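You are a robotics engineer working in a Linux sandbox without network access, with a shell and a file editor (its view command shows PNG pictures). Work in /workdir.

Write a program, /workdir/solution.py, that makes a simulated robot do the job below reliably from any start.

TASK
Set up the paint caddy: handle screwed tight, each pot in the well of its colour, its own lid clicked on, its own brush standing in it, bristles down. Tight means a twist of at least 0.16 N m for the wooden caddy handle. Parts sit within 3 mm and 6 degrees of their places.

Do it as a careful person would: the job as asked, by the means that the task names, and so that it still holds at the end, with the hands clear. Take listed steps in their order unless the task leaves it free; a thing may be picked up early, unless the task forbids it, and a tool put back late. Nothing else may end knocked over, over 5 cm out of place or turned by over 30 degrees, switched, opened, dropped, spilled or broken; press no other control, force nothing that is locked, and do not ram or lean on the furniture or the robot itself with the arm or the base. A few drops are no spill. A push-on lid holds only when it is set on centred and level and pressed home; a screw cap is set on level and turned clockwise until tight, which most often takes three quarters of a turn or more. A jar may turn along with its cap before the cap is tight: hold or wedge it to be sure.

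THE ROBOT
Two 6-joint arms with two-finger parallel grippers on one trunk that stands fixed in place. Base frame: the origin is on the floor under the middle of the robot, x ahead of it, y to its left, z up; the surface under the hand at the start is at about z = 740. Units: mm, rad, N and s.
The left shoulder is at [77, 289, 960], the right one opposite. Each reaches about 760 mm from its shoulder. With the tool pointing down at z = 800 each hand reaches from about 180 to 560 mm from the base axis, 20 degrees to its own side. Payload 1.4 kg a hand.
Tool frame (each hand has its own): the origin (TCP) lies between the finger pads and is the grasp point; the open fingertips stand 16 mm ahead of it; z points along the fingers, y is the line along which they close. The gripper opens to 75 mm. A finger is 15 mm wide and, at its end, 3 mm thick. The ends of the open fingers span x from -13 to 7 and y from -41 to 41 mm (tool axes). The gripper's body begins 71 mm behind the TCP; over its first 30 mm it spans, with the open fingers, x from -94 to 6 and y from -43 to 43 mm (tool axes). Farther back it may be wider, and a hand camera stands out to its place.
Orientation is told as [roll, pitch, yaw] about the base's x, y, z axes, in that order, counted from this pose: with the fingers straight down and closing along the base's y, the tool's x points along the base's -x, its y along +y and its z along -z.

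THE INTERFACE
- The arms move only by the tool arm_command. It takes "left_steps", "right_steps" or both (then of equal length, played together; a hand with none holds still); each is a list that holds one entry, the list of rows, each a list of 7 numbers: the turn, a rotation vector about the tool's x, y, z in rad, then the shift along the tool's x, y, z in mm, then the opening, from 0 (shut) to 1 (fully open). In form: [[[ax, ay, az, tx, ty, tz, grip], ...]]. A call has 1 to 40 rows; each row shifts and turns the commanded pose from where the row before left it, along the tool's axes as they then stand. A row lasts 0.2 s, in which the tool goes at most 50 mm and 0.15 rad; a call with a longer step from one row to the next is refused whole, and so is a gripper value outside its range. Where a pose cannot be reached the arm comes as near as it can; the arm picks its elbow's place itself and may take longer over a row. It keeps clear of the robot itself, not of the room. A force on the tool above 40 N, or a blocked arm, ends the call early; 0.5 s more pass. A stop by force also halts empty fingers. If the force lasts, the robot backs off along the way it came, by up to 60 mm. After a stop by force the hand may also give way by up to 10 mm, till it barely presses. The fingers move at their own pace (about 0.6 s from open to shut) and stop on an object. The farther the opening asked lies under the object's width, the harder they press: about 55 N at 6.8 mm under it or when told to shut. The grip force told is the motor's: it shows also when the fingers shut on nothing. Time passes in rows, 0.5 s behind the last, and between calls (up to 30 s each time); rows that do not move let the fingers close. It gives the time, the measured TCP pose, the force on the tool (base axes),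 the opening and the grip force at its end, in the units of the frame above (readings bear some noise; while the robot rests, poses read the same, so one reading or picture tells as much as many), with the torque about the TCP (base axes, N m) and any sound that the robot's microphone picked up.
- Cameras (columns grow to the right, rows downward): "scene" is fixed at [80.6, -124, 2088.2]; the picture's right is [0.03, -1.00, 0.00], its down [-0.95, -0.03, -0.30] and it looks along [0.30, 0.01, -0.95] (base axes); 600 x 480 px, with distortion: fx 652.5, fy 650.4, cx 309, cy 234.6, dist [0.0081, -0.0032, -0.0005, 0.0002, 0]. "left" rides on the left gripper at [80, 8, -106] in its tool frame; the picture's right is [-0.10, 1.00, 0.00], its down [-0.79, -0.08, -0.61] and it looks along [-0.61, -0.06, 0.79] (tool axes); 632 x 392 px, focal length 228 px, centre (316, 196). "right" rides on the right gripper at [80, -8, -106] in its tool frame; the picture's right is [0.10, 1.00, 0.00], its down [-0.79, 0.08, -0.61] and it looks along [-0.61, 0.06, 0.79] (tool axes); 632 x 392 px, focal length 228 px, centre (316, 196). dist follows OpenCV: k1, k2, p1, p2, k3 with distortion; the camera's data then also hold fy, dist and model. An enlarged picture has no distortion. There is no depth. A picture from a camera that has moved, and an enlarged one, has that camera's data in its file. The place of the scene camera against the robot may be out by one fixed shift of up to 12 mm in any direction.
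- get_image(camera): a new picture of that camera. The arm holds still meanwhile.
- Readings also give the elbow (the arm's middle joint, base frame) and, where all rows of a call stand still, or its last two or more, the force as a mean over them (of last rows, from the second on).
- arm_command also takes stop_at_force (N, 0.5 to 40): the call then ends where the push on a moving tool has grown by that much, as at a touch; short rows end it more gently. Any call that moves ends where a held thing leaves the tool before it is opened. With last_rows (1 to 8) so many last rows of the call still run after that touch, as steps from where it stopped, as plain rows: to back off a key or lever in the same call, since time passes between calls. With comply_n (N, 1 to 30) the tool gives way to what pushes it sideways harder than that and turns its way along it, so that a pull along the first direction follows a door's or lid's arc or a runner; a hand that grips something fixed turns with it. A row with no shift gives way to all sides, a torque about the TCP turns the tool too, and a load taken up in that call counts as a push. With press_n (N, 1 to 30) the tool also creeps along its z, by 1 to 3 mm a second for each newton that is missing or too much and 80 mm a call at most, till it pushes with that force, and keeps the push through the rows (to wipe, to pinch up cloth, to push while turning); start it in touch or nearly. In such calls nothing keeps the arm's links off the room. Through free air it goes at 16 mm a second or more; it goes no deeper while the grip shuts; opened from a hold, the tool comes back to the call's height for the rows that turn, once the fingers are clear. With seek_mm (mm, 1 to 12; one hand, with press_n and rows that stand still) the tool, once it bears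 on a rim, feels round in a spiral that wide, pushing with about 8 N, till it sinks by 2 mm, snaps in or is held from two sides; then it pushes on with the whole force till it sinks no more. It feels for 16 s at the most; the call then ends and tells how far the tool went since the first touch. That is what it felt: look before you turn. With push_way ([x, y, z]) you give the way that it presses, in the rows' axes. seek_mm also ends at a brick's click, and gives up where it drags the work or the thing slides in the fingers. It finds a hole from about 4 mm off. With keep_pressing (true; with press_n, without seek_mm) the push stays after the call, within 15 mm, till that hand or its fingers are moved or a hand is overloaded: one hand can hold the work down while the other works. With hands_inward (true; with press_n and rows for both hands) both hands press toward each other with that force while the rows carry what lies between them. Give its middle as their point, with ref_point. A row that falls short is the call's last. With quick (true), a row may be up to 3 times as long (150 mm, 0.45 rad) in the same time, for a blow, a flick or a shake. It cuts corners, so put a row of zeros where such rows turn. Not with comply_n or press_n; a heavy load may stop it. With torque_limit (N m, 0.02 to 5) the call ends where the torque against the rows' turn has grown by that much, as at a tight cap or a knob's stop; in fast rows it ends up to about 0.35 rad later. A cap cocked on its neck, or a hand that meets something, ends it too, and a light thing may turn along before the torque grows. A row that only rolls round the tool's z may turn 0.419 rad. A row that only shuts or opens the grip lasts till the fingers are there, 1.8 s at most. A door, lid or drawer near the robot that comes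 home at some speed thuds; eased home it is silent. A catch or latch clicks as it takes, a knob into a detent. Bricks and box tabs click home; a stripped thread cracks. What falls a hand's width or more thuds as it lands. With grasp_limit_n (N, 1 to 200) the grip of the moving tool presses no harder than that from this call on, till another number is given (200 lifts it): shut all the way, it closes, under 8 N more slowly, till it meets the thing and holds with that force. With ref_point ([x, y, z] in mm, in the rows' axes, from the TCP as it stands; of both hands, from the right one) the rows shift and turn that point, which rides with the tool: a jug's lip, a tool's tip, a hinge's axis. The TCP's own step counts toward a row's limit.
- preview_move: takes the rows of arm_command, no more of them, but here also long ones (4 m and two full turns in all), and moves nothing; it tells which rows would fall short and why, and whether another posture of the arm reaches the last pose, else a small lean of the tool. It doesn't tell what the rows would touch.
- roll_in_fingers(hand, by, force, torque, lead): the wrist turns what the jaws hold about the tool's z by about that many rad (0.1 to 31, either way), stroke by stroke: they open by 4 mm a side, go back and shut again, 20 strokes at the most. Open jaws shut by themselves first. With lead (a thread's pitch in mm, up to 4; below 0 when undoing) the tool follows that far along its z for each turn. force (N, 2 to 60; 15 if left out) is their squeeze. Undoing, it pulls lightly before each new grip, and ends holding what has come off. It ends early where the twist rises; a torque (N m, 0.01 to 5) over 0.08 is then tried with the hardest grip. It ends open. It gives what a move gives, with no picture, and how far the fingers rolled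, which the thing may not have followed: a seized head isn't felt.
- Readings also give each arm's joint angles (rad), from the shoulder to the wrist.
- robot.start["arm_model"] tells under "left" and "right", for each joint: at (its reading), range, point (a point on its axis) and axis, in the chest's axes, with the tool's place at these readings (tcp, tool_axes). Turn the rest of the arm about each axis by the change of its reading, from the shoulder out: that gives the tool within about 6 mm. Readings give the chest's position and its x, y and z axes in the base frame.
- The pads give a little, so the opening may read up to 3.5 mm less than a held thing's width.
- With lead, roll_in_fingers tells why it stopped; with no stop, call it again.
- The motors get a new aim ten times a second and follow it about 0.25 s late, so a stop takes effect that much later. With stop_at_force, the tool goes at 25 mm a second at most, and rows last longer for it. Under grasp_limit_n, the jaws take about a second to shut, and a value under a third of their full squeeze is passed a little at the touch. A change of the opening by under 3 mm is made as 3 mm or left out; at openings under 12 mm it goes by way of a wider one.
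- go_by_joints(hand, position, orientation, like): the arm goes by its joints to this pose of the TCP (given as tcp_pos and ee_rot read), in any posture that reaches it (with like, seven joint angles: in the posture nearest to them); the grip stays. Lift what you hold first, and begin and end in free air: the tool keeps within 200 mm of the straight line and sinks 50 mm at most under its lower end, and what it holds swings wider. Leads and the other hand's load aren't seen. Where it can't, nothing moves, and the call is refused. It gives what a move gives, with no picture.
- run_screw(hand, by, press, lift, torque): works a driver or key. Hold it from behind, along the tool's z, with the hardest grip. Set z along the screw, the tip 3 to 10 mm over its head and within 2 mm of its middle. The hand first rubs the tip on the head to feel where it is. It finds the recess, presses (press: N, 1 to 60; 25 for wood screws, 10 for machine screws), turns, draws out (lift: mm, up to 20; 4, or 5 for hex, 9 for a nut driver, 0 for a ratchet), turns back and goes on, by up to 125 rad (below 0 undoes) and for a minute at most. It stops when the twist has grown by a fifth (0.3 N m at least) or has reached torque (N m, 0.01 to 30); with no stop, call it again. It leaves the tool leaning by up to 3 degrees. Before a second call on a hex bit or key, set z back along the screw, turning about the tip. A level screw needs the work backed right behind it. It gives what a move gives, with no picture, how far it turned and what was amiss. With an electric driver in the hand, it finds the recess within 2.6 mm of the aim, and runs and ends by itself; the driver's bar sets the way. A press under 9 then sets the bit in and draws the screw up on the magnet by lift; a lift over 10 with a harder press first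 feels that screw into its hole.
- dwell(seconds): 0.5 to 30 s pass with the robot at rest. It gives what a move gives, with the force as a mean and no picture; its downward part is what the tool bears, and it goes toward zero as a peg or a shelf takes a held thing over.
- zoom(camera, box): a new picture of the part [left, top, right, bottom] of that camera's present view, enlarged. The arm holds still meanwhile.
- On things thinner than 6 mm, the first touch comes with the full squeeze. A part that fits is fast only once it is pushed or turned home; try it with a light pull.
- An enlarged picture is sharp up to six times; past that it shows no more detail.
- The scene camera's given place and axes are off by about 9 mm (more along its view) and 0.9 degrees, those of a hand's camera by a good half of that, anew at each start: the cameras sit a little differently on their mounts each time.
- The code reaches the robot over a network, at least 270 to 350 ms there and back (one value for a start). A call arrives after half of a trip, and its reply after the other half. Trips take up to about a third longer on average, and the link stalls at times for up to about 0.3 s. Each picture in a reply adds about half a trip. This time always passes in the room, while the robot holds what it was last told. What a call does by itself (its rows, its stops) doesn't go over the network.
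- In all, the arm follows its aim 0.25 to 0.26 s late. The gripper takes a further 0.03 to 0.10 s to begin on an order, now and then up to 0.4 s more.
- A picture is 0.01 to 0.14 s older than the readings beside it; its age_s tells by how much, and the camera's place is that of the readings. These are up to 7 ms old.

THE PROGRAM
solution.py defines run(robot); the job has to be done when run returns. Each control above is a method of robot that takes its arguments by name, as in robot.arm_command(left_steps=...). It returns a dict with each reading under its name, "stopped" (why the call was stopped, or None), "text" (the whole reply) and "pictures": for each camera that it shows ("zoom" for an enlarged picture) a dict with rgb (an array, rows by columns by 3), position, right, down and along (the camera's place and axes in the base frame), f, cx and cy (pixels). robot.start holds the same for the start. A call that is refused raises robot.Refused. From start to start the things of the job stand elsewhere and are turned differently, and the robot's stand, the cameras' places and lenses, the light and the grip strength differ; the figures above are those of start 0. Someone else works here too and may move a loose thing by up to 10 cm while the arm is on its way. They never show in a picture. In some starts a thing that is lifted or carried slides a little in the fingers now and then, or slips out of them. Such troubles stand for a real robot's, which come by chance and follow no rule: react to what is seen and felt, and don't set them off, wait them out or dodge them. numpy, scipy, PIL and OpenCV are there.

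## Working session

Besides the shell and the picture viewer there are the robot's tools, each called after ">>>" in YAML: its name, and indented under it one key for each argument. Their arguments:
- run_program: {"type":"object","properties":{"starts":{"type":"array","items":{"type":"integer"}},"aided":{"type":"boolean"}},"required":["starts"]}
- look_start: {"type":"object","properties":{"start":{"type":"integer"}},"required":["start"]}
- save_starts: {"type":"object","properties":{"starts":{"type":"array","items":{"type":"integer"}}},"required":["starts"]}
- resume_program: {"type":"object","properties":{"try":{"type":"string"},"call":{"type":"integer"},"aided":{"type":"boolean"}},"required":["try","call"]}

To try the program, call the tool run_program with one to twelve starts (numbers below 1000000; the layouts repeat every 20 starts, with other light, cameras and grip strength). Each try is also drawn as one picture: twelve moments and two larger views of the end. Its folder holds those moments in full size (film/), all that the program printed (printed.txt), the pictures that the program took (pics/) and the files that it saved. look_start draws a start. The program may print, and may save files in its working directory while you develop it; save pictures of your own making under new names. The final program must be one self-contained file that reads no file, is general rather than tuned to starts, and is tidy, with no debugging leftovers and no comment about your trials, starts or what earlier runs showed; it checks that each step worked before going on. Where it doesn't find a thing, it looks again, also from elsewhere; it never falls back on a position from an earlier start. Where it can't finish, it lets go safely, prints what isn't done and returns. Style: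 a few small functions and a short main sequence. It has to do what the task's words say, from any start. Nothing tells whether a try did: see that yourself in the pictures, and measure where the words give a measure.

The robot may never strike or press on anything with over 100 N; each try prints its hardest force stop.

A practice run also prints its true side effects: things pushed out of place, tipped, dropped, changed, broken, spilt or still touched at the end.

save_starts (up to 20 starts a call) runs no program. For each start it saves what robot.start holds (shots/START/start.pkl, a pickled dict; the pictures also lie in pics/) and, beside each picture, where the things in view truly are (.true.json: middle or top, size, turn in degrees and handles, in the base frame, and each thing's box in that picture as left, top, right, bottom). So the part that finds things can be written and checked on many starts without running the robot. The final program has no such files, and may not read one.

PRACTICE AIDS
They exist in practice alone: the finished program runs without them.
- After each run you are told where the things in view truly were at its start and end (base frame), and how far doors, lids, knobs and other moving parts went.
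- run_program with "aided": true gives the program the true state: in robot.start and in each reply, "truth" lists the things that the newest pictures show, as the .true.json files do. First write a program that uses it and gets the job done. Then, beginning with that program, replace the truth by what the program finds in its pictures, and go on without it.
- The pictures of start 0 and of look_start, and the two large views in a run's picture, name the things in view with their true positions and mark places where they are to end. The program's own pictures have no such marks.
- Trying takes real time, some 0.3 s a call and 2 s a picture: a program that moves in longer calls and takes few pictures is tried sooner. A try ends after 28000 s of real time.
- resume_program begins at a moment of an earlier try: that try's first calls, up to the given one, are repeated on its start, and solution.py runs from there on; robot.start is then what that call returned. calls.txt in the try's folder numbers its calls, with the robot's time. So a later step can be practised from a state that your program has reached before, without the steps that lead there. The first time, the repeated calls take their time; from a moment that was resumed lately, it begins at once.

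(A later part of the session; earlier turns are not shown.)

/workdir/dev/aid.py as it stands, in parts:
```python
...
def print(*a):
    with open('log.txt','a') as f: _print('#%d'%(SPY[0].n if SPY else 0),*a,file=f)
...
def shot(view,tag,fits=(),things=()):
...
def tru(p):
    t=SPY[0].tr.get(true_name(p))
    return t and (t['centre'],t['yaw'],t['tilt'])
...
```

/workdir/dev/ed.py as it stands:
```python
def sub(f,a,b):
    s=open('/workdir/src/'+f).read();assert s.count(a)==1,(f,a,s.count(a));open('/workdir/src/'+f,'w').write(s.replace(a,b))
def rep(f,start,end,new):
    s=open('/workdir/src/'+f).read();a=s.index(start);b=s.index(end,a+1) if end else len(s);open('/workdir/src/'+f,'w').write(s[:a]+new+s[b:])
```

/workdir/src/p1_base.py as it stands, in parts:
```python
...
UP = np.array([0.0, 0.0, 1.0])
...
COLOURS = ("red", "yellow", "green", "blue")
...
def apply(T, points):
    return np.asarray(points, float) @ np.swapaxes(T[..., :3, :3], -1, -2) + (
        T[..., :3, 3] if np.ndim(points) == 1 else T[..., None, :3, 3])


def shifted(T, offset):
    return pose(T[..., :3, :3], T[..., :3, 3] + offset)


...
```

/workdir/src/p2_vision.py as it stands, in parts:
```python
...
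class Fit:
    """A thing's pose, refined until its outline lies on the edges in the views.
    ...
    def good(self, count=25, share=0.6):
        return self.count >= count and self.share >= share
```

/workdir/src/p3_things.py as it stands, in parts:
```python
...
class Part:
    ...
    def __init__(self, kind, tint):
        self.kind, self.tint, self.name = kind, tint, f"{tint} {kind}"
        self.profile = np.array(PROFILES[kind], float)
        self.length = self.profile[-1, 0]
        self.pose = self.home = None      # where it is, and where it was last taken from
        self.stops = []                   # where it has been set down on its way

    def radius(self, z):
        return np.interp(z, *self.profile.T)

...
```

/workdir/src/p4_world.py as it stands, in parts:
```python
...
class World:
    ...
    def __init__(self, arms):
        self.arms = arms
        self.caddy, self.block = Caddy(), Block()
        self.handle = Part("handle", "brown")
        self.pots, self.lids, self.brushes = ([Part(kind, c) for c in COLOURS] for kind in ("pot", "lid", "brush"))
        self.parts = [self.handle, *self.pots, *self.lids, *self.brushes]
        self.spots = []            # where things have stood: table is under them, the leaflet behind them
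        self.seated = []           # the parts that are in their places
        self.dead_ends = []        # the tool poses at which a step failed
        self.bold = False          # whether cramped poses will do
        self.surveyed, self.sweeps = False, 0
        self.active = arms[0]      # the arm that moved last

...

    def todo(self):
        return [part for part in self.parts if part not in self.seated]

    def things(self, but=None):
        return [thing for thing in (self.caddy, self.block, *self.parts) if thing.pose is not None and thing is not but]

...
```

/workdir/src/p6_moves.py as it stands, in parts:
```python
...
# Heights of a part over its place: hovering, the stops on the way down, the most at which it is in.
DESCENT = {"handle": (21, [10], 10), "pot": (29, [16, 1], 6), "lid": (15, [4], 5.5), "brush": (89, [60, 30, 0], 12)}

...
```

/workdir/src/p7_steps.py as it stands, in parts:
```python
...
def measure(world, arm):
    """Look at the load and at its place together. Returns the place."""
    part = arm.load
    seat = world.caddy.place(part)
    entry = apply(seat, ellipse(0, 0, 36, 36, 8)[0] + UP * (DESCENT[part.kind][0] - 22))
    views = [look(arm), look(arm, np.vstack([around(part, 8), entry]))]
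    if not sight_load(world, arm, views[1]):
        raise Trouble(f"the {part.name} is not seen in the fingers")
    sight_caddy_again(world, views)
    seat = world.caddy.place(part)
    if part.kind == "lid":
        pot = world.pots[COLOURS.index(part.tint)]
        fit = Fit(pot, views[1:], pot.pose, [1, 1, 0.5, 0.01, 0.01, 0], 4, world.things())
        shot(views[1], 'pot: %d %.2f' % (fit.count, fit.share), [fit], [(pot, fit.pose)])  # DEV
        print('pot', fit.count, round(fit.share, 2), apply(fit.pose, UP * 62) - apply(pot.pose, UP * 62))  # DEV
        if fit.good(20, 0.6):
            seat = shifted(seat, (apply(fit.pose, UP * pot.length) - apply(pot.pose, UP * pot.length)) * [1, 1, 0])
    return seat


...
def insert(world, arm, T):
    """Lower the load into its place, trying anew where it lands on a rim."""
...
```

```bash
cd /workdir; sed -n 316,430p runs/047_start141/log.txt | cut -c1-220
```

```text
#697 ===== red brush right tilt 45.0 stop None 
#699 see red brush 86 1.0 [-2.1  0.1  0.5] [ 386.7 -346.3  822.8] ([403.0, -336.0, 822.0], -58.0, 0)
#701 see red brush 98 1.0 [ 0.  -0.6 -0.5] [ 386.6 -346.9  822.3] ([403.0, -336.0, 822.0], -58.0, 0)
#703 at [ 0.6 -0.2  1.2] [0.4 0.3 0.8]
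#704 width 14.1
#706 held red brush 86 0.96 [ 4.1  1.7 -0.5] [ 0.1 -0.1] [ 387.8 -345.   879.1] 0.6 ([402.0, -336.0, 880.0], -58.0, 1)
#710   slid? 95 1.0 [ 2.8  1.1 -0.6 -0.  -0. ] 95 1.0
#710 held red brush 95 1.0 [ 4.3  1.7 -0.9] [-0.1 -0. ] [432.7 133.2 925.2] 0.8 ([441.0, 142.0, 928.0], -33.0, 1)
#710 caddy 0 0.0 [-0.  -0.  -0.2] [431.4  -3.9 772. ] -90.2 ([440.0, 6.0, 764.0], -89.0, 0)
#711    stray [ 0.2 -0.8  0. ] [0. 0. 0.]
#713   slid? 86 0.96 [ 2.8  1.1 -0.4  0.1 -0.2] 93 1.0
#713 held red brush 86 0.96 [ 4.2  1.7 -0.6] [ 0.1 -0.3] [437.  131.6 914.8] 0.2 ([445.0, 140.0, 914.0], -33.0, 1)
#713 caddy 0 0.0 [-0.  -0.  -0.2] [431.4  -3.9 772. ] -90.2 ([440.0, 6.0, 764.0], -89.0, 0)
#714 down 60 [-0.6 -0.3 59.1] [ 0.4 -0.1  0.8]
#715 down 30 [-0.8  0.4 30.6] [-0.1  0.2  1. ]
#716 down 0 [ 3.5  3.9 13.3] [-1.1 -0.5  3.9]
#717 press [-2.  -2.7 11.1] [ 0.3  0.7 -0.5]
#722 caddy 0 0.0 [-0.  -0.  -0.2] [431.4  -3.9 772. ] -90.2 ([440.0, 6.0, 764.0], -89.0, 0)
#722 CHECK red brush 79 0.98 [-2.5 -2.2 -0.2] [1.5 6.8] ([443.0, 140.0, 826.0], -32.0, 10)
#722 ===== yellow brush right tilt 30.0 stop None 
#724 see yellow brush 120 1.0 [-0.2  0.9  1.7] [ 411.4 -384.1  824. ] ([428.0, -375.0, 822.0], -58.0, 0)
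#726 see yellow brush 119 1.0 [ 0.2  0.8 -0. ] [ 411.  -383.3  823.9] ([428.0, -375.0, 822.0], -58.0, 0)
#728 at [-0.2  0.5 -0.2] [-0.1 -0.4  0.8]
#729 width 14.1
#731 held yellow brush 80 1.0 [ 1.2 -0.9 -1.1] [ 0.  -0.3] [ 410.2 -384.4  882.1] 1.9 ([427.0, -374.0, 882.0], -57.0, 0)
#735 held yellow brush 85 1.0 [ 1.1 -1.  -1.2] [ 0.  -0.1] [433.8  59.3 926.7] 0.6 ([443.0, 70.0, 927.0], 9.0, 2)
#735 caddy 84 0.88 [-0.2 -1.2 -0.1] [430.1  -3.7 772. ] -90.3 ([440.0, 6.0, 764.0], -89.0, 0)
#736    stray [-0.3 -0.5  0. ] [0. 0. 0.]
#738 held yellow brush 84 1.0 [ 1.1 -0.9 -1.3] [ 0.1 -0.1] [435.4  57.5 914.1] 0.5 ([445.0, 69.0, 913.0], 9.0, 3)
#738 caddy 85 0.89 [-0.1  1.   0.4] [431.2  -3.7 772.4] -90.3 ([440.0, 6.0, 764.0], -89.0, 0)
#739 down 60 [ 0.7 -0.5 59.5] [2.  2.2 0.3]
#740 down 30 [-0.3 -0.1 31.9] [-0.1 -0.2  0.2]
#741 down 0 [-0.6 -0.1  0.1] [ 0.2 -0.   0.7]
#742 press [-1.   0.1 -1.4] [-1.5 -1.5  1.9]
#747 caddy 122 0.9 [ 0.  -1.   0.3] [430.1  -3.7 772.7] -90.1 ([440.0, 6.0, 764.0], -89.0, 0)
#747 CHECK yellow brush 83 1.0 [ 1.1 -0.7  2.1] [0.9 1. ] ([445.0, 67.0, 826.0], 9.0, 0)
#747 ===== green brush right tilt 15.0 stop None 
#749 see green brush 120 0.99 [-0.   3.5  0.2] [ 436.9 -421.7  822.4] ([453.0, -413.0, 822.0], -58.0, 0)
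#751 see green brush 119 0.98 [ 0.5 -1.2  1.3] [ 437.1 -422.8  823.8] ([453.0, -413.0, 822.0], -58.0, 0)
#753 at [ 0.7 -0.4  1.5] [0.2 0.3 0.8]
#754 width 14.1
#756 held green brush 82 1.0 [ 0.2 -0.2  0. ] [ 0.1 -0.4] [ 434.2 -423.   881.2] 0.4 ([450.0, -413.0, 880.0], -57.0, 1)
#760 held green brush 81 1.0 [ 0.1 -0.5  0.1] [-0.1 -0.4] [433.9 -63.5 929.7] 0.1 ([445.0, -53.0, 930.0], -3.0, 1)
#760 caddy 228 0.94 [ 0.5  0.8 -0.8] [430.9  -4.2 772. ] -90.2 ([440.0, 6.0, 764.0], -89.0, 0)
#761    stray [ 0.3 -0.   0. ] [0. 0. 0.]
#763 held green brush 81 1.0 [ 0.1 -0.5  0.1] [-0.1 -0.5] [436.4 -66.5 914.1] 0.2 ([448.0, -56.0, 913.0], -3.0, 1)
#763 caddy 234 0.93 [-0.8 -0.1  1.2] [430.8  -3.5 773.2] -90.1 ([440.0, 6.0, 764.0], -89.0, 0)
#764 down 60 [ 0.4 -0.3 58.7] [2.4 1.4 0.4]
#765 down 30 [-0.2  0.3 30. ] [0.2 0.1 0.4]
#766 down 0 [0.2 0.2 1.2] [-0.1 -0.2  0.4]
#767 press [-1.  -0.4 -0.5] [-1.2 -0.8  1.2]
#772 caddy 187 0.94 [-0.4 -0.3 -0.3] [430.5  -3.  772.9] -90.0 ([440.0, 6.0, 764.0], -89.0, 0)
#772 CHECK green brush 85 1.0 [ 2.7 -3.2  3.1] [-2.2 -1.9] ([448.0, -55.0, 827.0], -3.0, 4)
#772 ===== blue brush right tilt 15.0 stop None 
#774 see blue brush 119 0.99 [0.2 0.7 1.7] [ 363.5 -306.   824. ] ([379.0, -297.0, 822.0], -58.0, 0)
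#776 see blue brush 121 1.0 [0.  1.  0.5] [ 363.2 -305.1  824.4] ([379.0, -297.0, 822.0], -58.0, 0)
#778 at [0.9 1.9 1.6] [-0.4 -0.4  0.9]
#779 width 14.2
#781 held blue brush 83 1.0 [ 2.1 -1.8 -0.2] [-0.4 -0.6] [ 362.  -306.7  880.6] 1.1 ([377.0, -297.0, 880.0], -57.0, 1)
#785 held blue brush 79 1.0 [ 2.2 -1.5 -0.6] [-0.3 -0.6] [ 435.2 -139.1  929.1] 0.4 ([449.0, -129.0, 929.0], -34.0, 2)
#785 caddy 285 0.94 [ 0.4 -0.3 -1. ] [430.3  -3.4 771.9] -90.0 ([440.0, 6.0, 764.0], -89.0, 0)
#786    stray [ 0.2  0.4 -0. ] [0. 0. 0.]
#788 held blue brush 82 1.0 [ 2.5 -1.2 -1.6] [-0.2 -0.7] [ 435.9 -139.9  912.5] 0.2 ([449.0, -129.0, 910.0], -33.0, 2)
#788 caddy 278 0.92 [1.3 1.1 1.2] [431.4  -4.7 773. ] -90.1 ([440.0, 6.0, 764.0], -89.0, 0)
#789 down 60 [ 0.2 -0.6 62.4] [1.6 0.9 0.2]
#790 down 30 [ 0.   0.5 31.1] [0.4 0.1 0.5]
#791 down 0 [0.2 0.3 1. ] [ 0.4 -0.4  0.7]
#792 press [-0.5  0.7  0.3] [0.7 0.  5.9]
#797 caddy 241 0.92 [-0.9 -0.   0.7] [431.3  -3.8 773.7] -90.1 ([440.0, 6.0, 764.0], -89.0, 0)
#797 CHECK blue brush 84 1.0 [ 2.  -1.8  2.3] [0.2 0. ] ([448.0, -132.0, 826.0], -33.0, 0)
#844   seated brown handle 745 0.96 [ 0.1  0.6 -0.5] 0.3 ([446.0, 6.0, 827.0], -117.0, 0)
#844   seated red pot 39 0.89 [-0.1 -0.2  0. ] 1.8 ([444.0, 144.0, 779.0], -50.0, 0)
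#844   seated yellow pot 32 0.76 [0.3 0.1 0. ] 0.1 ([445.0, 67.0, 779.0], 178.0, 0)
#844   seated green pot 29 0.91 [ 0.5 -0.6 -0. ] 0.0 ([447.0, -56.0, 779.0], 38.0, 0)
#844   seated blue pot 35 0.92 [ 0.5 -0.7 -0. ] 1.9 ([448.0, -132.0, 779.0], 158.0, 0)
#844   seated red lid 310 0.89 [-0.4  0.9 -0.1] 1.3 ([444.0, 144.0, 811.0], -57.0, 0)
#844   seated yellow lid 287 0.95 [0.6 0.1 0.4] 1.0 ([445.0, 67.0, 811.0], 104.0, 0)
#844   seated green lid 293 0.89 [ 0.6 -0.5  0.5] 1.3 ([447.0, -56.0, 811.0], -79.0, 0)
#844   seated blue lid 307 0.94 [ 0.9  0.1 -0.1] 0.6 ([448.0, -132.0, 811.0], -84.0, 0)
#844   seated red brush 370 0.99 [-11.2   2.5   1.4] 11.0 ([443.0, 140.0, 826.0], -32.0, 11)
#844   seated yellow brush 374 0.97 [ 0.9 -1.8  0.6] 0.4 ([445.0, 67.0, 826.0], 9.0, 0)
#844   seated green brush 384 0.97 [ 2.4 -3.6  0.8] 4.1 ([448.0, -55.0, 827.0], -3.0, 4)
#844   seated blue brush 388 0.96 [ 1.5 -0.7  0.3] 0.4 ([448.0, -132.0, 826.0], -33.0, 0)
#844   found brush block [ 400.7 -364.8  788. ] 1.0 ([416.0, -355.0, 764.0], -58.0, 0) 642 0.98 
#844 locate red brush [(0.41, 198, 0.51), (0.19, 86, 0.15), (0.17, 154, 0.26)]
#844   found red brush [435.  131.7 824.8] 0.98 ([443.0, 140.0, 826.0], -32.0, 11) 370 0.99 
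#844   found green brush [437.4 -64.3 822.2] 1.0 ([448.0, -55.0, 827.0], -3.0, 4) 380 0.96 
#844 ===== green brush right tilt 75.0 stop [237.5  52.5 747.3] 
#847 see green brush 48 0.67 [ 2.4 -0.8  0.8] [441.2 -62.9 823. ] ([448.0, -55.0, 827.0], -3.0, 4)
#849 see green brush 65 0.78 [-2.7 -0.6  3.5] [440.2 -63.  826.5] ([448.0, -55.0, 827.0], -3.0, 4)
#851 at [ 0.  -0.7  1.6] [-0.4  0.   0.7]
#852 width 13.9
#854 held green brush 63 1.0 [0.2 1.1 1.8] [ 1.2 -0.4] [439.6 -64.2 927.1] 3.6 ([449.0, -56.0, 926.0], -3.0, 4)
#857 held green brush 65 1.0 [0.1 0.7 1.1] [ 1.2 -0.1] [288.2  -0.3 807.6] 90.6 ([299.0, 5.0, 809.0], 46.0, 90)
#860 set [-2.  -1.8 -1.5] [ 0.5 -0.5  2.8]
#864 see green brush 116 0.97 [-3.  -1.3 -0.9] [287.7  -0.9 744. ] ([299.0, 4.0, 747.0], -122.0, 89)
#864 ===== red brush left tilt 15.0 stop None 
#868 see red brush 81 0.98 [-4.3 -0.1  1.1] [434.7 134.5 826.4] ([443.0, 140.0, 826.0], -32.0, 11)
#870 see red brush 83 0.99 [-1.1 -0.5 -0.1] [434.3 134.8 826.4] ([443.0, 140.0, 826.0], -32.0, 11)
#872 at [-0.4  0.2  0. ] [-0.4 -0.1  0.5]
#873 width 14.2
#875 held red brush 70 0.92 [-0.2  1.6  0.3] [0.1 0.9] [434.3 134.8 926.8] 13.5 ([443.0, 141.0, 927.0], -32.0, 11)
#878 held red brush 71 0.92 [0.5 1.6 0. ] [-0.1  1. ] [436.5 133.8 927.7] 0.4 ([446.0, 142.0, 929.0], 22.0, 3)
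#878 caddy 251 0.92 [-0.8 -0.2  0.4] [430.4  -2.3 772.1] -89.9 ([440.0, 6.0, 764.0], -89.0, 0)
#879    stray [0.4 0.2 0. ] [0. 0. 0.]
#881 held red brush 70 0.91 [0.3 1.5 0.1] [-0.1  1. ] [437.1 134.5 915.9] 0.3 ([447.0, 142.0, 917.0], 22.0, 3)
#881 caddy 249 0.92 [-0.5  0.  -0.4] [430.4  -1.8 771.7] -89.9 ([440.0, 6.0, 764.0], -89.0, 0)
#882 down 60 [ 24.5 -10.2  83.4] [ 1.2 -0.2  9.2]
#883 press [-4.9  1.8 75.1] [-1.6  0.6 -0.6]
#884 more [-8.1  3.1 66.2] [ 0.8 -0.6  0.2]
#885 more [-10.    5.6  55.6] [ 0.7 -0.6  0.3]
#886 more [-10.9   3.8  47.7] [ 1.  -0.   0.5]
#887    stray [-0.3  0.1  0. ] [-0.2 -0.1  0. ]
#889   slid? 43 0.54 [-1.5  0.1  0.3  0.2 -0.7] 80 1.0
#889 held red brush 80 1.0 [-28.4  -8.6   6.2] [-4.2 11.9] [420.6 140.3 919.3] 11.8 ([430.0, 147.0, 919.0], 17.0, 17)
```

```bash
cd /workdir; n=$(grep -n "=====.*green brush" runs/047_start146/log.txt | head -1 | cut -d: -f1); tail -n +$n runs/047_start146/log.txt | grep -v "seated .* \(pot\|lid\)" | cut -c1-200
```

```text
#694 ===== green brush right tilt 45.0 stop None 
#697 see green brush 97 1.0 [-1.3 -0.6 -0.3] [ 459.6 -410.4  821.9] ([457.0, -418.0, 822.0], -89.0, 0)
#699 see green brush 118 0.99 [ 2.1 -1.2 -0.1] [ 460.7 -411.2  821.8] ([457.0, -418.0, 822.0], -89.0, 0)
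#701 at [ 0.1 -0.3  0.4] [-0.  -0.1  1. ]
#702 width 14.0
#704 held green brush 78 0.95 [-0.9  3.1 -2.5] [ 0.7 -0.4] [ 459.1 -407.7  878.9] 1.8 ([456.0, -415.0, 880.0], -96.0, 2)
#707 held green brush 84 1.0 [-1.   3.  -2.9] [0.8 0.2] [ 644.4 -132.4  927.2] 1.2 ([642.0, -139.0, 928.0], -69.0, 4)
#707 caddy 3 1.0 [0.  0.8 0.6] [ 654.2 -195.1  772. ] 93.6 ([652.0, -204.0, 764.0], 93.0, 0)
#708    stray [-0.4 -0.1  0. ] [0. 0. 0.]
#710 held green brush 80 0.98 [-0.9  2.8 -2.6] [ 0.6 -0.3] [ 645.1 -133.5  913.6] 0.5 ([643.0, -141.0, 913.0], -69.0, 4)
#710 caddy 14 1.0 [-0.9 -0.2  0.6] [ 655.2 -195.9  771.9] 93.0 ([652.0, -204.0, 764.0], 93.0, 0)
#711 down 60 [-0.1 -1.4 62.2] [3.  1.  0.5]
#712 down 30 [-0.  -0.8 30.8] [-0.   0.2  0.8]
#713 down 0 [0.2 0.5 0.8] [-0.1 -0.3  1.7]
#714 press [-0.2  0.6  0.7] [3.2 0.6 2.3]
#719 caddy 24 0.86 [ 0.4 -1.4  0.7] [ 656.3 -194.6  772. ] 93.4 ([652.0, -204.0, 764.0], 93.0, 0)
#719 CHECK green brush 84 0.99 [-0.4  0.2  3.6] [2.2 0.5] ([645.0, -142.0, 826.0], -69.0, 5)
#719 ===== blue brush right tilt 52.0 stop None 
#722 see blue brush 81 0.96 [-2.3 -1.4 -0.5] [ 455.8 -273.2  821.8] ([454.0, -280.0, 822.0], -89.0, 0)
#724 see blue brush 93 0.95 [-0.2  0.8 -0.4] [ 455.7 -272.5  821.4] ([454.0, -280.0, 822.0], -89.0, 0)
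#726 at [-0.7  0.8 -0.7] [-0.2  0.1  0.7]
#727 width 14.0
#729 held blue brush 83 1.0 [1.3 0.6 0.1] [0.2 0.8] [ 458.6 -273.1  882.2] 0.9 ([454.0, -280.0, 883.0], -89.0, 0)
#732 held blue brush 82 1.0 [1.2 0.9 0.1] [0.3 0.9] [638.2 -57.4 925.5] 0.5 ([635.0, -66.0, 926.0], -73.0, 0)
#732 caddy 0 0.0 [0.  0.  0.7] [ 654.9 -195.   772. ] 93.6 ([652.0, -204.0, 764.0], 93.0, 0)
#733    stray [-0.2 -1.  -0. ] [0. 0. 0.]
#735 held blue brush 82 1.0 [1.2 1.1 0.1] [0.4 0.9] [640.6 -59.3 911.3] 0.7 ([637.0, -68.0, 912.0], -73.0, 0)
#735 caddy 0 0.0 [0.  0.  0.7] [ 654.9 -195.   772. ] 93.6 ([652.0, -204.0, 764.0], 93.0, 0)
#736 down 60 [-0.7 -0.5 59.2] [0.1 0.2 0.6]
#737 down 30 [-0.9 -0.8 29.9] [-0.1  0.5  0.6]
#738 down 0 [0.2 0.  0.7] [ 0.4 -0.1  1.3]
#739 press [ 0.4  0.6 -0.1] [-0.9 -0.4  5.9]
#744 caddy 0 0.0 [0.  0.  0.7] [ 654.9 -195.   772. ] 93.6 ([652.0, -204.0, 764.0], 93.0, 0)
#744 CHECK blue brush 78 0.94 [0.5 0.4 1.3] [-0.7 -0.6] ([640.0, -67.0, 827.0], -73.0, 1)
#792   seated brown handle 797 0.92 [-0.1 -0.5 -1.5] 0.3 ([646.0, -204.0, 827.0], -125.0, 0)
#792   seated red brush 385 0.99 [ 1.3  1.7 -0.5] 2.6 ([655.0, -342.0, 827.0], -92.0, 3)
#792   seated yellow brush 389 0.97 [ 0.1  2.4 -0.9] 2.6 ([650.0, -267.0, 827.0], -61.0, 3)
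#792   seated green brush 364 0.91 [-0.4  3.4 -0.7] 5.2 ([646.0, -141.0, 826.0], -69.0, 5)
#792   seated blue brush 370 0.92 [ 0.5 -2.2 -1.1] 0.4 ([640.0, -67.0, 827.0], -73.0, 1)
#792   found brush block [ 460.5 -341.   788. ] 1.0 ([456.0, -349.0, 764.0], -89.0, 0) 460 0.9 
#792   found green brush [ 648.5 -132.3  822.2] 1.0 ([646.0, -141.0, 826.0], -69.0, 5) 368 0.93 
#792 ===== green brush right tilt 45.0 stop None 
#794 see green brush 78 0.96 [ 0.6 -2.9  3.7] [ 649.6 -134.9  825.9] ([646.0, -141.0, 826.0], -69.0, 5)
#796 see green brush 78 0.98 [-1.6  1.9  0. ] [ 648.3 -133.3  825.9] ([646.0, -141.0, 826.0], -69.0, 5)
#798 at [0.1 1.8 0.6] [ 0.2 -0.   1.2]
#799 width 14.4
#801 held green brush 81 1.0 [-0.7  1.2  3.1] [0.2 0.6] [ 647.1 -132.7  927. ] 1.3 ([645.0, -140.0, 929.0], -69.0, 5)
#804 held green brush 82 1.0 [-0.5  1.3  3.1] [0.2 0.4] [ 642.8 -134.8  928.5] 0.1 ([640.0, -143.0, 930.0], -70.0, 4)
#804 caddy 8 1.0 [-1.6  0.4 -1.4] [ 653.7 -196.6  771.9] 93.5 ([652.0, -204.0, 764.0], 93.0, 0)
#805    stray [-1.3  1.4 -0. ] [0. 0. 0.]
#807 held green brush 81 1.0 [-0.8  1.4  3.1] [0.2 0.8] [ 642.8 -132.3  915. ] 0.6 ([640.0, -141.0, 916.0], -70.0, 4)
#807 caddy 18 1.0 [-0.4  0.5 -1.5] [ 653.6 -195.5  771.9] 93.3 ([652.0, -204.0, 764.0], 93.0, 0)
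#808 down 60 [ 0.2 -0.  59.3] [0.4 0.4 0.9]
#809 down 30 [ 0.8 -1.  31.1] [0.3 0.1 0.5]
#810 down 0 [ 0.2 -0.2  0.7] [0.3 0.6 0.6]
#811 press [-1.  -0.6 -1.5] [2.6 1.3 1.8]
#816 caddy 31 0.86 [-1.2 -0.1 -1.6] [ 654.2 -196.2  771.8] 93.5 ([652.0, -204.0, 764.0], 93.0, 0)
#816 CHECK green brush 75 0.94 [ 1.2 -0.5 -1.4] [ 4.8 -1.6] ([647.0, -142.0, 826.0], -70.0, 11)
#865   seated brown handle 747 0.91 [-0.7 -0.4 -1.1] 0.3 ([646.0, -204.0, 827.0], -125.0, 0)
#865   seated red brush 324 0.82 [ 1.4 -0.5  0.1] 2.6 ([655.0, -342.0, 827.0], -92.0, 3)
#865   seated yellow brush 360 0.97 [-0.2  2.9 -0.1] 2.7 ([650.0, -267.0, 827.0], -61.0, 2)
#865   seated blue brush 318 0.8 [-1.1 -1.2  0. ] 0.1 ([640.0, -67.0, 827.0], -73.0, 1)
#865   seated green brush 354 0.97 [-0.2 10.5  0.6] 11.2 ([647.0, -142.0, 826.0], -70.0, 11)
#865   found brush block [ 459.2 -340.9  788. ] 1.0 ([456.0, -349.0, 764.0], -89.0, 0) 431 0.91 
#865 locate green brush [(0.36, 229, 0.64), (0.18, 139, 0.23), (0.17, 61, 0.17), (0.13, 21, 0.07), (0.13, 94, 0.26)]
#865   found green brush [ 648.2 -134.4  825.9] 0.98 ([647.0, -142.0, 826.0], -70.0, 11) 354 0.97 
#865 ===== green brush right tilt 49.0 stop None 
#867 see green brush 77 0.97 [-2.   1.7 -0.8] [ 647.4 -136.7  825.2] ([647.0, -142.0, 826.0], -70.0, 11)
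#869 see green brush 71 0.91 [ 2.   0.6 -0.4] [ 647.3 -134.6  824.9] ([647.0, -142.0, 826.0], -70.0, 11)
#871 at [-0.4 -0.2  0.3] [ 0.4 -0.1  1. ]
#872 width 14.0
#874 held green brush 68 0.87 [2.  0.8 3.2] [-0.6 -0.3] [ 647.7 -133.3  926.3] 12.2 ([648.0, -140.0, 928.0], -70.0, 11)
#877 held green brush 71 0.9 [2. 1. 3.] [-0.7 -0.3] [ 643.6 -133.3  928.3] 0.4 ([644.0, -141.0, 931.0], -64.0, 1)
#877 caddy 0 0.0 [-0.  -0.  -1.4] [ 654.1 -195.   772. ] 93.6 ([652.0, -204.0, 764.0], 93.0, 0)
#878    stray [-1.1  1.1 -0. ] [0. 0. 0.]
#880 held green brush 66 0.85 [2.1 1.2 3. ] [-0.7 -0.3] [ 642.9 -132.7  912.7] 0.5 ([643.0, -140.0, 916.0], -64.0, 1)
#880 caddy 0 0.0 [-0.  -0.  -1.4] [ 654.1 -195.   772. ] 93.6 ([652.0, -204.0, 764.0], 93.0, 0)
#881 down 60 [-0.2 -0.4 58.4] [0.1 0.1 0.8]
#882 down 30 [-0.6 -0.7 28.6] [ 0.6 -0.2  0.9]
#883 down 0 [-0.9  1.1 -2.1] [ 0.2 -0.1  0.5]
#884 press [-1.2 -0.4 -3.8] [-0.9  0.6  4.3]
#889 caddy 0 0.0 [-0.  -0.  -1.4] [ 654.1 -195.   772. ] 93.6 ([652.0, -204.0, 764.0], 93.0, 0)
#889 CHECK green brush 75 0.95 [-1.2 -0.9 -2. ] [-0.2 -0.3] ([644.0, -142.0, 827.0], -64.0, 1)
#937   seated brown handle 789 0.93 [-0.3 -0.4 -0.9] 0.2 ([646.0, -204.0, 827.0], -125.0, 0)
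#937   seated red brush 376 0.97 [ 2.1  0.4 -0.1] 2.5 ([655.0, -342.0, 827.0], -92.0, 3)
#937   seated yellow brush 363 0.95 [-0.4  2.8 -0.3] 1.0 ([648.0, -266.0, 827.0], -61.0, 1)
#937   seated blue brush 367 0.92 [-0.2 -2.1 -0.2] 0.4 ([640.0, -67.0, 827.0], -73.0, 1)
#937   seated green brush 371 0.92 [ 0.3 -2.3 -0.2] 0.6 ([644.0, -142.0, 827.0], -64.0, 1)
#937   found brush block [ 460.7 -341.1  788. ] 1.0 ([456.0, -349.0, 764.0], -89.0, 0) 426 0.89 
#937 The caddy is set up.
```

```bash
cd /workdir; cat dev/show.py; python3 dev/show.py 047_start141 712 713 738 763; cat src/p2_vision.py
```

```text
import sys,glob;sys.path.insert(0,'/workdir/dev')
from view import *
import argparse
a=argparse.ArgumentParser();a.add_argument('run');a.add_argument('ids',nargs='*');a.add_argument('-c',type=int,default=2);a.add_argument('-s',type=float,default=.8);a=a.parse_args()
d=glob.glob('/workdir/runs/'+a.run+'*')[0]
fs=[f for i in a.ids for f in sorted(glob.glob(d+('/d%03d_*'%int(i) if i.isdigit() else '/'+i)))] if a.ids else sorted(glob.glob(d+'/d*.jpg'))
grid([cv2.imread(f) for f in fs],a.c,rgb=False,scale=a.s)


# ---------------------------------------------------------------- seeing

TINTS = {"red": (1, 14, 0.45, 1.2), "yellow": (50, 11, 0.55, 1.2),      # hue, its spread,
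         "green": (123, 35, 0.28, 1.2), "blue": (222, 30, 0.35, 1.2),   # saturation from, to
         "pale": (42, 12, 0.17, 0.45), "brown": (28, 9, 0.3, 0.62)}


def ramp(x, width):
    return np.clip(x / width + 0.5, 0, 1)


def sample(image, pixels):
    """Values from 0 to 1 out of an image of whole numbers."""
    values = cv2.remap(image, pixels.astype(np.float32), None, cv2.INTER_LINEAR)
    return values / np.float32(np.iinfo(image.dtype).max)


class View:
    """A picture with its camera's pose. Pixels that are not free are hidden by the hand."""

    def __init__(self, picture, T, white=None):
        rgb = picture["rgb"].astype(np.float32)
        if white is None:
            top, bottom = rgb.max(2), rgb.min(2)
            grey = (bottom > 0.7 * top) & (top < 250)
            white = np.median(rgb[grey & (top >= np.percentile(top[grey], 50))], 0)
        self.T, self.rgb, self.white = T, picture["rgb"], white
        self.f = np.array([picture["f"], picture.get("fy", picture["f"])])
        self.centre = np.array([picture["cx"], picture["cy"]]) - 0.5
        self.light = np.uint16(cv2.GaussianBlur((rgb / 255) ** 2.2, (0, 0), 0.6) * 65534)
        self.free = np.full(rgb.shape[:2], 255, np.uint8)
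        self.maps = {"any": self.free.copy()}

    def map(self, tint):
        """How much each pixel looks like this tint. A glossy one may be washed out."""
        if tint not in self.maps:
            hue, spread, low, high = TINTS[tint.split()[-1]]
            H, S, V = cv2.split(cv2.cvtColor(cv2.GaussianBlur(self.rgb / self.white, (0, 0), 0.6), cv2.COLOR_RGB2HSV))
            lit = ramp(V - 0.6, 0.3) if tint == "pale" else ramp(V - 0.1, 0.08)
            strong = (ramp(S - low, 0.1) + ramp(S - (0.15 if "glossy" in tint else low), 0.1)) / 2
            like = ramp(spread - abs((H - hue + 180) % 360 - 180), spread * 0.4)
            self.maps[tint] = np.uint8(255 * like * strong * ramp(high - S, 0.1) * lit)
        return self.maps[tint]

    def pixels(self, points):
        v = (points - self.T[:3, 3]) @ self.T[:3, :3]
        u = v[..., :2] / np.maximum(v[..., 2:], 1) * self.f + self.centre
        return np.where(v[..., 2:] > 1, np.clip(u, -2e4, 2e4), -2e4)

    def rays(self, pixels):
        u = (np.asarray(pixels, float) - self.centre) / self.f
        return unit(np.concatenate([u, np.ones_like(u[..., :1])], -1) @ self.T[:3, :3].T)

    def on_level(self, pixels, z):
        rays = self.rays(pixels)
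        return self.T[:3, 3] + rays * (z - self.T[2, 3]) / np.minimum(rays[..., 2:], -1e-3)

    def scale(self, point):
        """Pixels per mm at this point."""
        return self.f[0] / max((point - self.T[:3, 3]) @ self.T[:3, 2], 30)

    def cover(self, hulls, margin=0):
        """The pixels that these convex sets of points take up."""
        mask = np.zeros(self.free.shape, np.uint8)
        for points in hulls:
            u = self.pixels(points)
            u = u[u[:, 0] > -2e4]
            if len(u) > 2:
                cv2.fillConvexPoly(mask, cv2.convexHull(np.int32(u * 8)), 1, shift=3)
        return cv2.dilate(mask, np.ones((2 * int(margin) + 1,) * 2, np.uint8)) > 0

    def edges(self, tints, points, tangents, normals, reach, fine):
        """Look across a predicted outline for where its tint ends or, if fine, for any edge."""
        u, inner = self.pixels(points), self.pixels(points - 2.5 * normals)
        across = unit(self.pixels(points + tangents) - u)[:, ::-1] * [1, -1]
        across *= np.sign(((u - inner) * across).sum(1))[:, None]
        offsets = np.arange(-reach - 4, reach + 4.1, 0.5)
        spots = np.concatenate([u[:, None] + across[:, None] * offsets[:, None], inner[:, None]], 1)
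        inside = np.zeros(spots.shape[:2])
        for tint in set(tints):
            inside[tints == tint] = sample(self.map(tint), spots[tints == tint])
        anchor, inside, spots = inside[:, -1:], uniform_filter1d(inside[:, :-1], 5, axis=1), spots[:, :-1]
        light = sample(self.light, spots) * (255 / self.white) ** 2.2
        contrast = norm(np.gradient(light, axis=1), axis=2)
        sharp = contrast / (uniform_filter1d(norm(light, axis=2), 9, axis=1) + 0.05)
        free = uniform_filter1d(sample(self.free, spots), 11, axis=1) > 0.99
        drop = np.clip(np.roll(inside, 4, 1) - np.roll(inside, -4, 1), 0, 1)
        if fine:
            drop = np.maximum(drop, 0.6 * np.minimum(2 * anchor, 1) * ramp(sharp - 0.035, 0.03))
        drop *= free * (abs(offsets) <= reach)
        row = np.arange(len(u))
        best = np.argmax(drop * sharp ** 0.5 * np.exp(-0.5 * (offsets / reach) ** 2), 1).clip(4, len(offsets) - 5)
        found = drop[row, best] > 0.3
        best += np.argmax(contrast[row[:, None], best[:, None] + np.arange(-2, 3)], 1) - 2
        a, b, c = (contrast[row, best + k] for k in (-1, 0, 1))
        offset = offsets[best] + np.clip((c - a) / np.maximum(2 * b - a - c, 1e-6), -2, 2) / 4
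        return u + across * offset[:, None], across, found, free[:, len(offsets) // 2]


def unhidden(points, eye, others):
    """Which points can be seen from eye past the other things."""
    steps = np.r_[2:20:2, 20:200:5]
    sights = points[:, None] + unit(eye - points)[:, None] * steps[:, None]
    clear = np.ones(len(points), bool)
    for other in others:
        if other.distance(sights[::8, ::3]).min() < 40:
            clear &= (other.distance(sights) > np.minimum(0.15 * steps - 1, 1)).all(1)
    return clear


class Fit:
    """A thing's pose, refined until its outline lies on the edges in the views.

    spread is how far the guess may be off along and about the thing's own axes.
    """

    def __init__(self, thing, views, guess, spread, reach=8.0, others=()):
        spread, x = np.maximum(spread, 1e-6), np.zeros(6)
        others = [other for other in others if other is not thing]
        for stage, share in enumerate((1, 0.7, 0.5, 0.3, 0.15, 0.08, 0)):
            T, seen, self.visible = nudged(guess, x), [], 0
            for view in views:
                outline = thing.outline(apply(inv(T), view.T[:3, 3]))
                clear = unhidden(apply(T, outline[1]), view.T[:3, 3], others)
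                if not clear.any():
                    continue
                tints, points, tangents, normals = (column[clear] for column in outline)
                scale = view.scale(T[:3, 3])
                span = np.clip(reach * share * scale, 3, 60)
                u, across, found, free = view.edges(tints, apply(T, points), tangents @ T[:3, :3].T,
                                                    normals @ T[:3, :3].T, span, stage > 3)
                seen.append((view, points[found], u[found], across[found], max(span / 4, 0.7, scale / 4)))
                self.visible += (free & (found | (tints != "any"))).sum()

            def misses(x):
                T = nudged(guess, x)
                return np.concatenate([[]] + [((view.pixels(apply(T, points)) - u) * across).sum(1) / width
                                              for view, points, u, across, width in seen])

            for _ in range(3):
                miss, J = jacobian(misses, x, [1e-2] * 3 + [1e-4] * 3)
                weighted = J.T / (1 + miss ** 2) ** 1.5
                self.covariance = inv(weighted @ J + np.diag(spread ** -2.0))
                x = x - self.covariance @ (weighted @ miss + x / spread ** 2)
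        self.pose = nudged(guess, x)
        self.count, self.weight = int((abs(misses(x)) < 2).sum()), (1 / (1 + misses(x) ** 2)).sum()
        self.share = self.count / max(self.visible, self.count, 1)
        self.seen, self.miss = seen, misses(x)  # DEV

    def good(self, count=25, share=0.6):
        return self.count >= count and self.share >= share
```

View /workdir/dev/v.png

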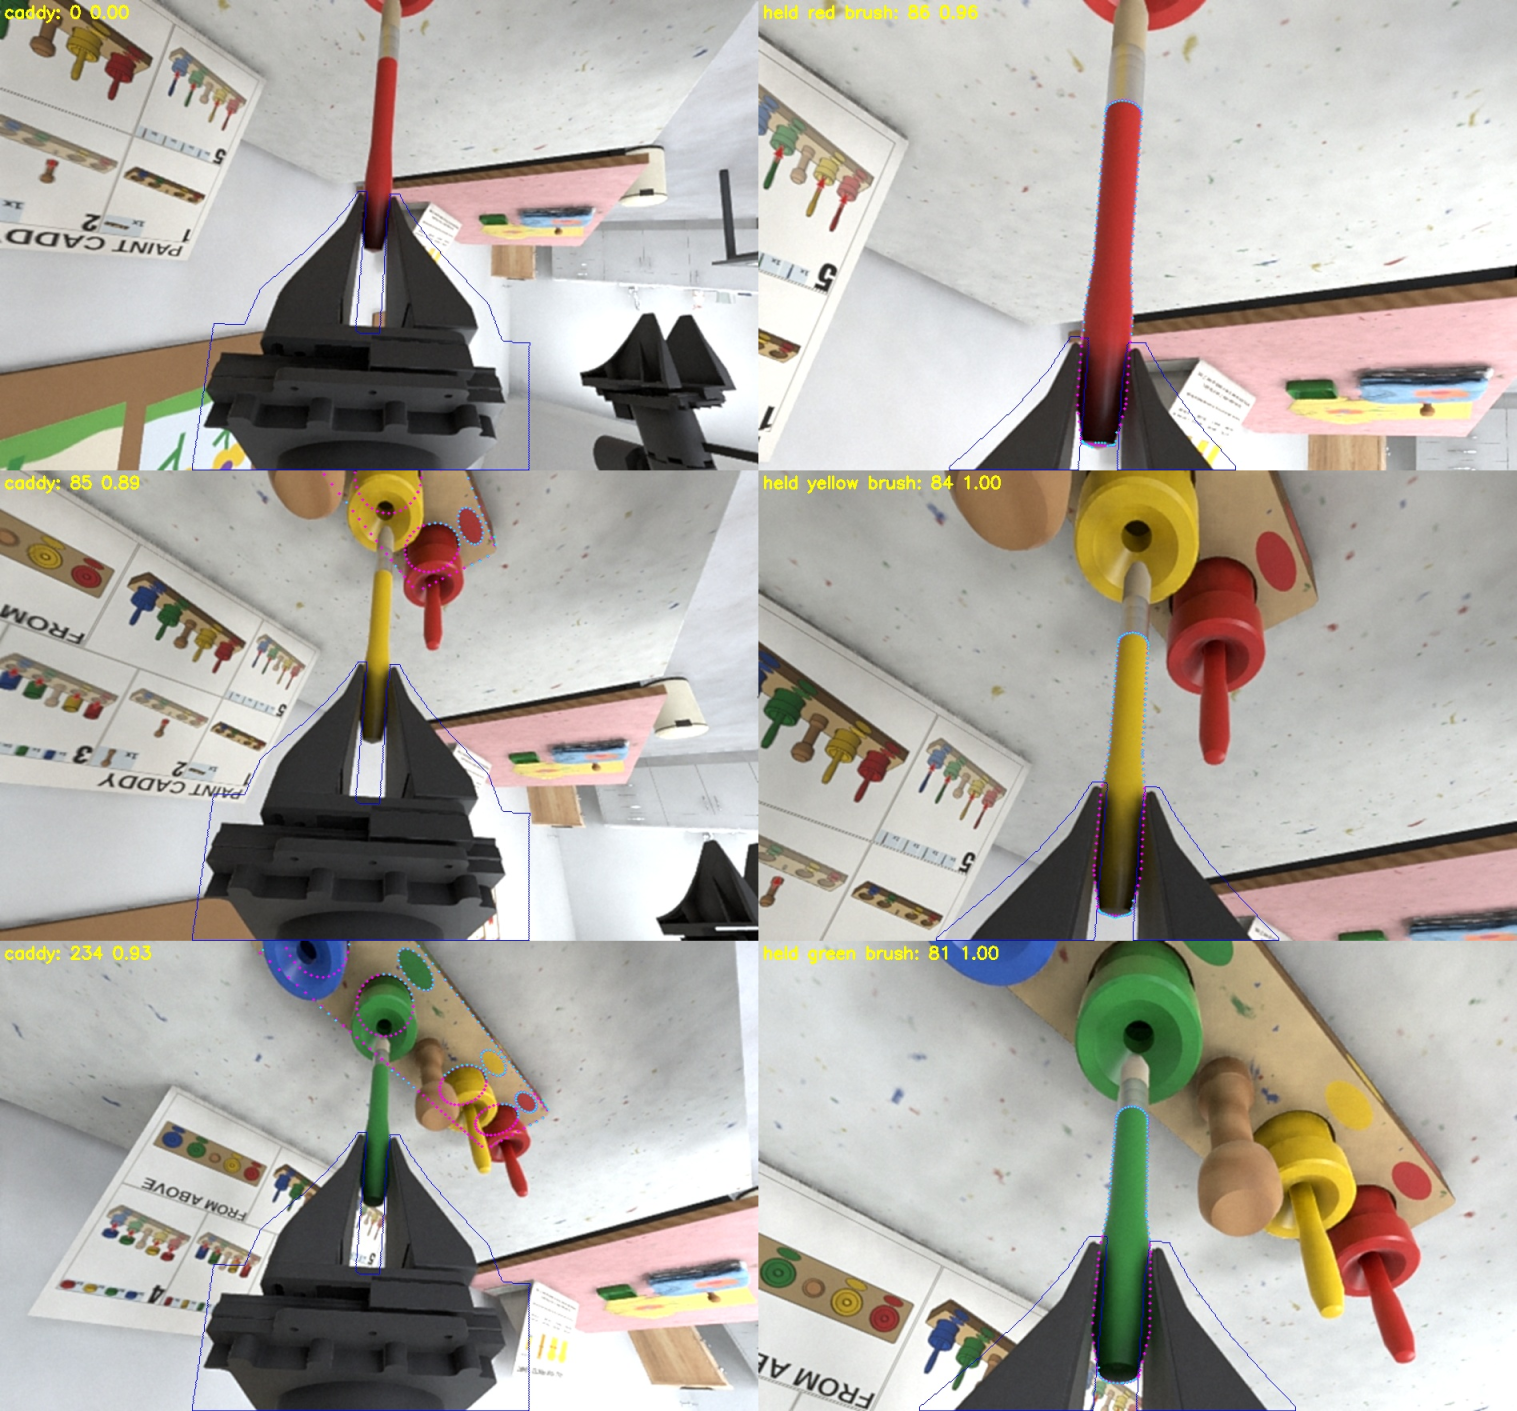

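```bash
cd /workdir; cp -r src src_old7; cat dev/ed.py; cat > /tmp/e.py <<'EOF'
import sys;sys.path.insert(0,'/workdir/dev')
from ed import *
sub('p6_moves.py','"brush": (89, [60, 30, 0], 12)','"brush": (89, [60, 30, 0], 4.5)')
sub('p3_things.py','''        self.stops = []                   # where it has been set down on its way
''','''        self.stops = []                   # where it has been set down on its way
        self.snapped = False              # whether a lid has been heard to snap on
        self.straightened = 0             # how often a brush has been stood upright again
''')
rep('p7_steps.py','    if part.kind == "lid":\n        pot =','    return seat','''    if part.kind in ("lid", "brush"):
        under = world.under(part)
        play = 1 if part.kind == "lid" else 2.5
        fit = Fit(under, views[1:], under.pose, [play, play, 0.5, 0.01, 0.01, 0], 3 + play, world.things())
        shot(views[1], 'under: %d %.2f' % (fit.count, fit.share), [fit], [(under, fit.pose)])  # DEV
        print('under', under.kind, fit.count, round(fit.share, 2), apply(fit.pose, UP * under.length) - apply(under.pose, UP * under.length), apply(fit.pose, UP * under.length), tru(under))  # DEV
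        if fit.good(20, 0.6):
            seat = shifted(seat, apply(fit.pose - under.pose, UP * under.length) * [1, 1, 0])
''')
sub('p7_steps.py','''        play = 1 if part.kind == "lid" else 2.5
        fit = Fit(under, views[1:], under.pose, [play, play, 0.5, 0.01, 0.01, 0], 3 + play, world.things())''','''        loose = 1 if part.kind == "lid" else 2.5
        fit = Fit(under, views[1:], under.pose, [loose, loose, 0.5, 0.01, 0.01, 0], 3 + loose, world.things())''')
sub('p4_world.py','''    def todo(self):''','''    def under(self, part):
        """The pot of a lid, or the lid of a brush."""
        return self.parts[self.parts.index(part) - len(COLOURS)]

    def todo(self):''')
sub('p4_world.py','''        self.dead_ends = []''','''        self.leaning = []          # the seated brushes that do not stand upright, each with its true pose
        self.dead_ends = []''')
EOF
python3 /tmp/e.py; sed -n 50,72p src/p7_steps.py
```

```text
def sub(f,a,b):
    s=open('/workdir/src/'+f).read();assert s.count(a)==1,(f,a,s.count(a));open('/workdir/src/'+f,'w').write(s.replace(a,b))
def rep(f,start,end,new):
    s=open('/workdir/src/'+f).read();a=s.index(start);b=s.index(end,a+1) if end else len(s);open('/workdir/src/'+f,'w').write(s[:a]+new+s[b:])
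        world.set_caddy(fit.pose)
    elif fit.visible > 60:
        raise Trouble("the caddy is not where it was")


def measure(world, arm):
    """Look at the load and at its place together. Returns the place."""
    part = arm.load
    seat = world.caddy.place(part)
    entry = apply(seat, ellipse(0, 0, 36, 36, 8)[0] + UP * (DESCENT[part.kind][0] - 22))
    views = [look(arm), look(arm, np.vstack([around(part, 8), entry]))]
    if not sight_load(world, arm, views[1]):
        raise Trouble(f"the {part.name} is not seen in the fingers")
    sight_caddy_again(world, views)
    seat = world.caddy.place(part)
    if part.kind in ("lid", "brush"):
        under = world.under(part)
        loose = 1 if part.kind == "lid" else 2.5
        fit = Fit(under, views[1:], under.pose, [loose, loose, 0.5, 0.01, 0.01, 0], 3 + loose, world.things())
        shot(views[1], 'under: %d %.2f' % (fit.count, fit.share), [fit], [(under, fit.pose)])  # DEV
        print('under', under.kind, fit.count, round(fit.share, 2), apply(fit.pose, UP * under.length) - apply(under.pose, UP * under.length), apply(fit.pose, UP * under.length), tru(under))  # DEV
        if fit.good(20, 0.6):
            seat = shifted(seat, apply(fit.pose - under.pose, UP * under.length) * [1, 1, 0])
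```

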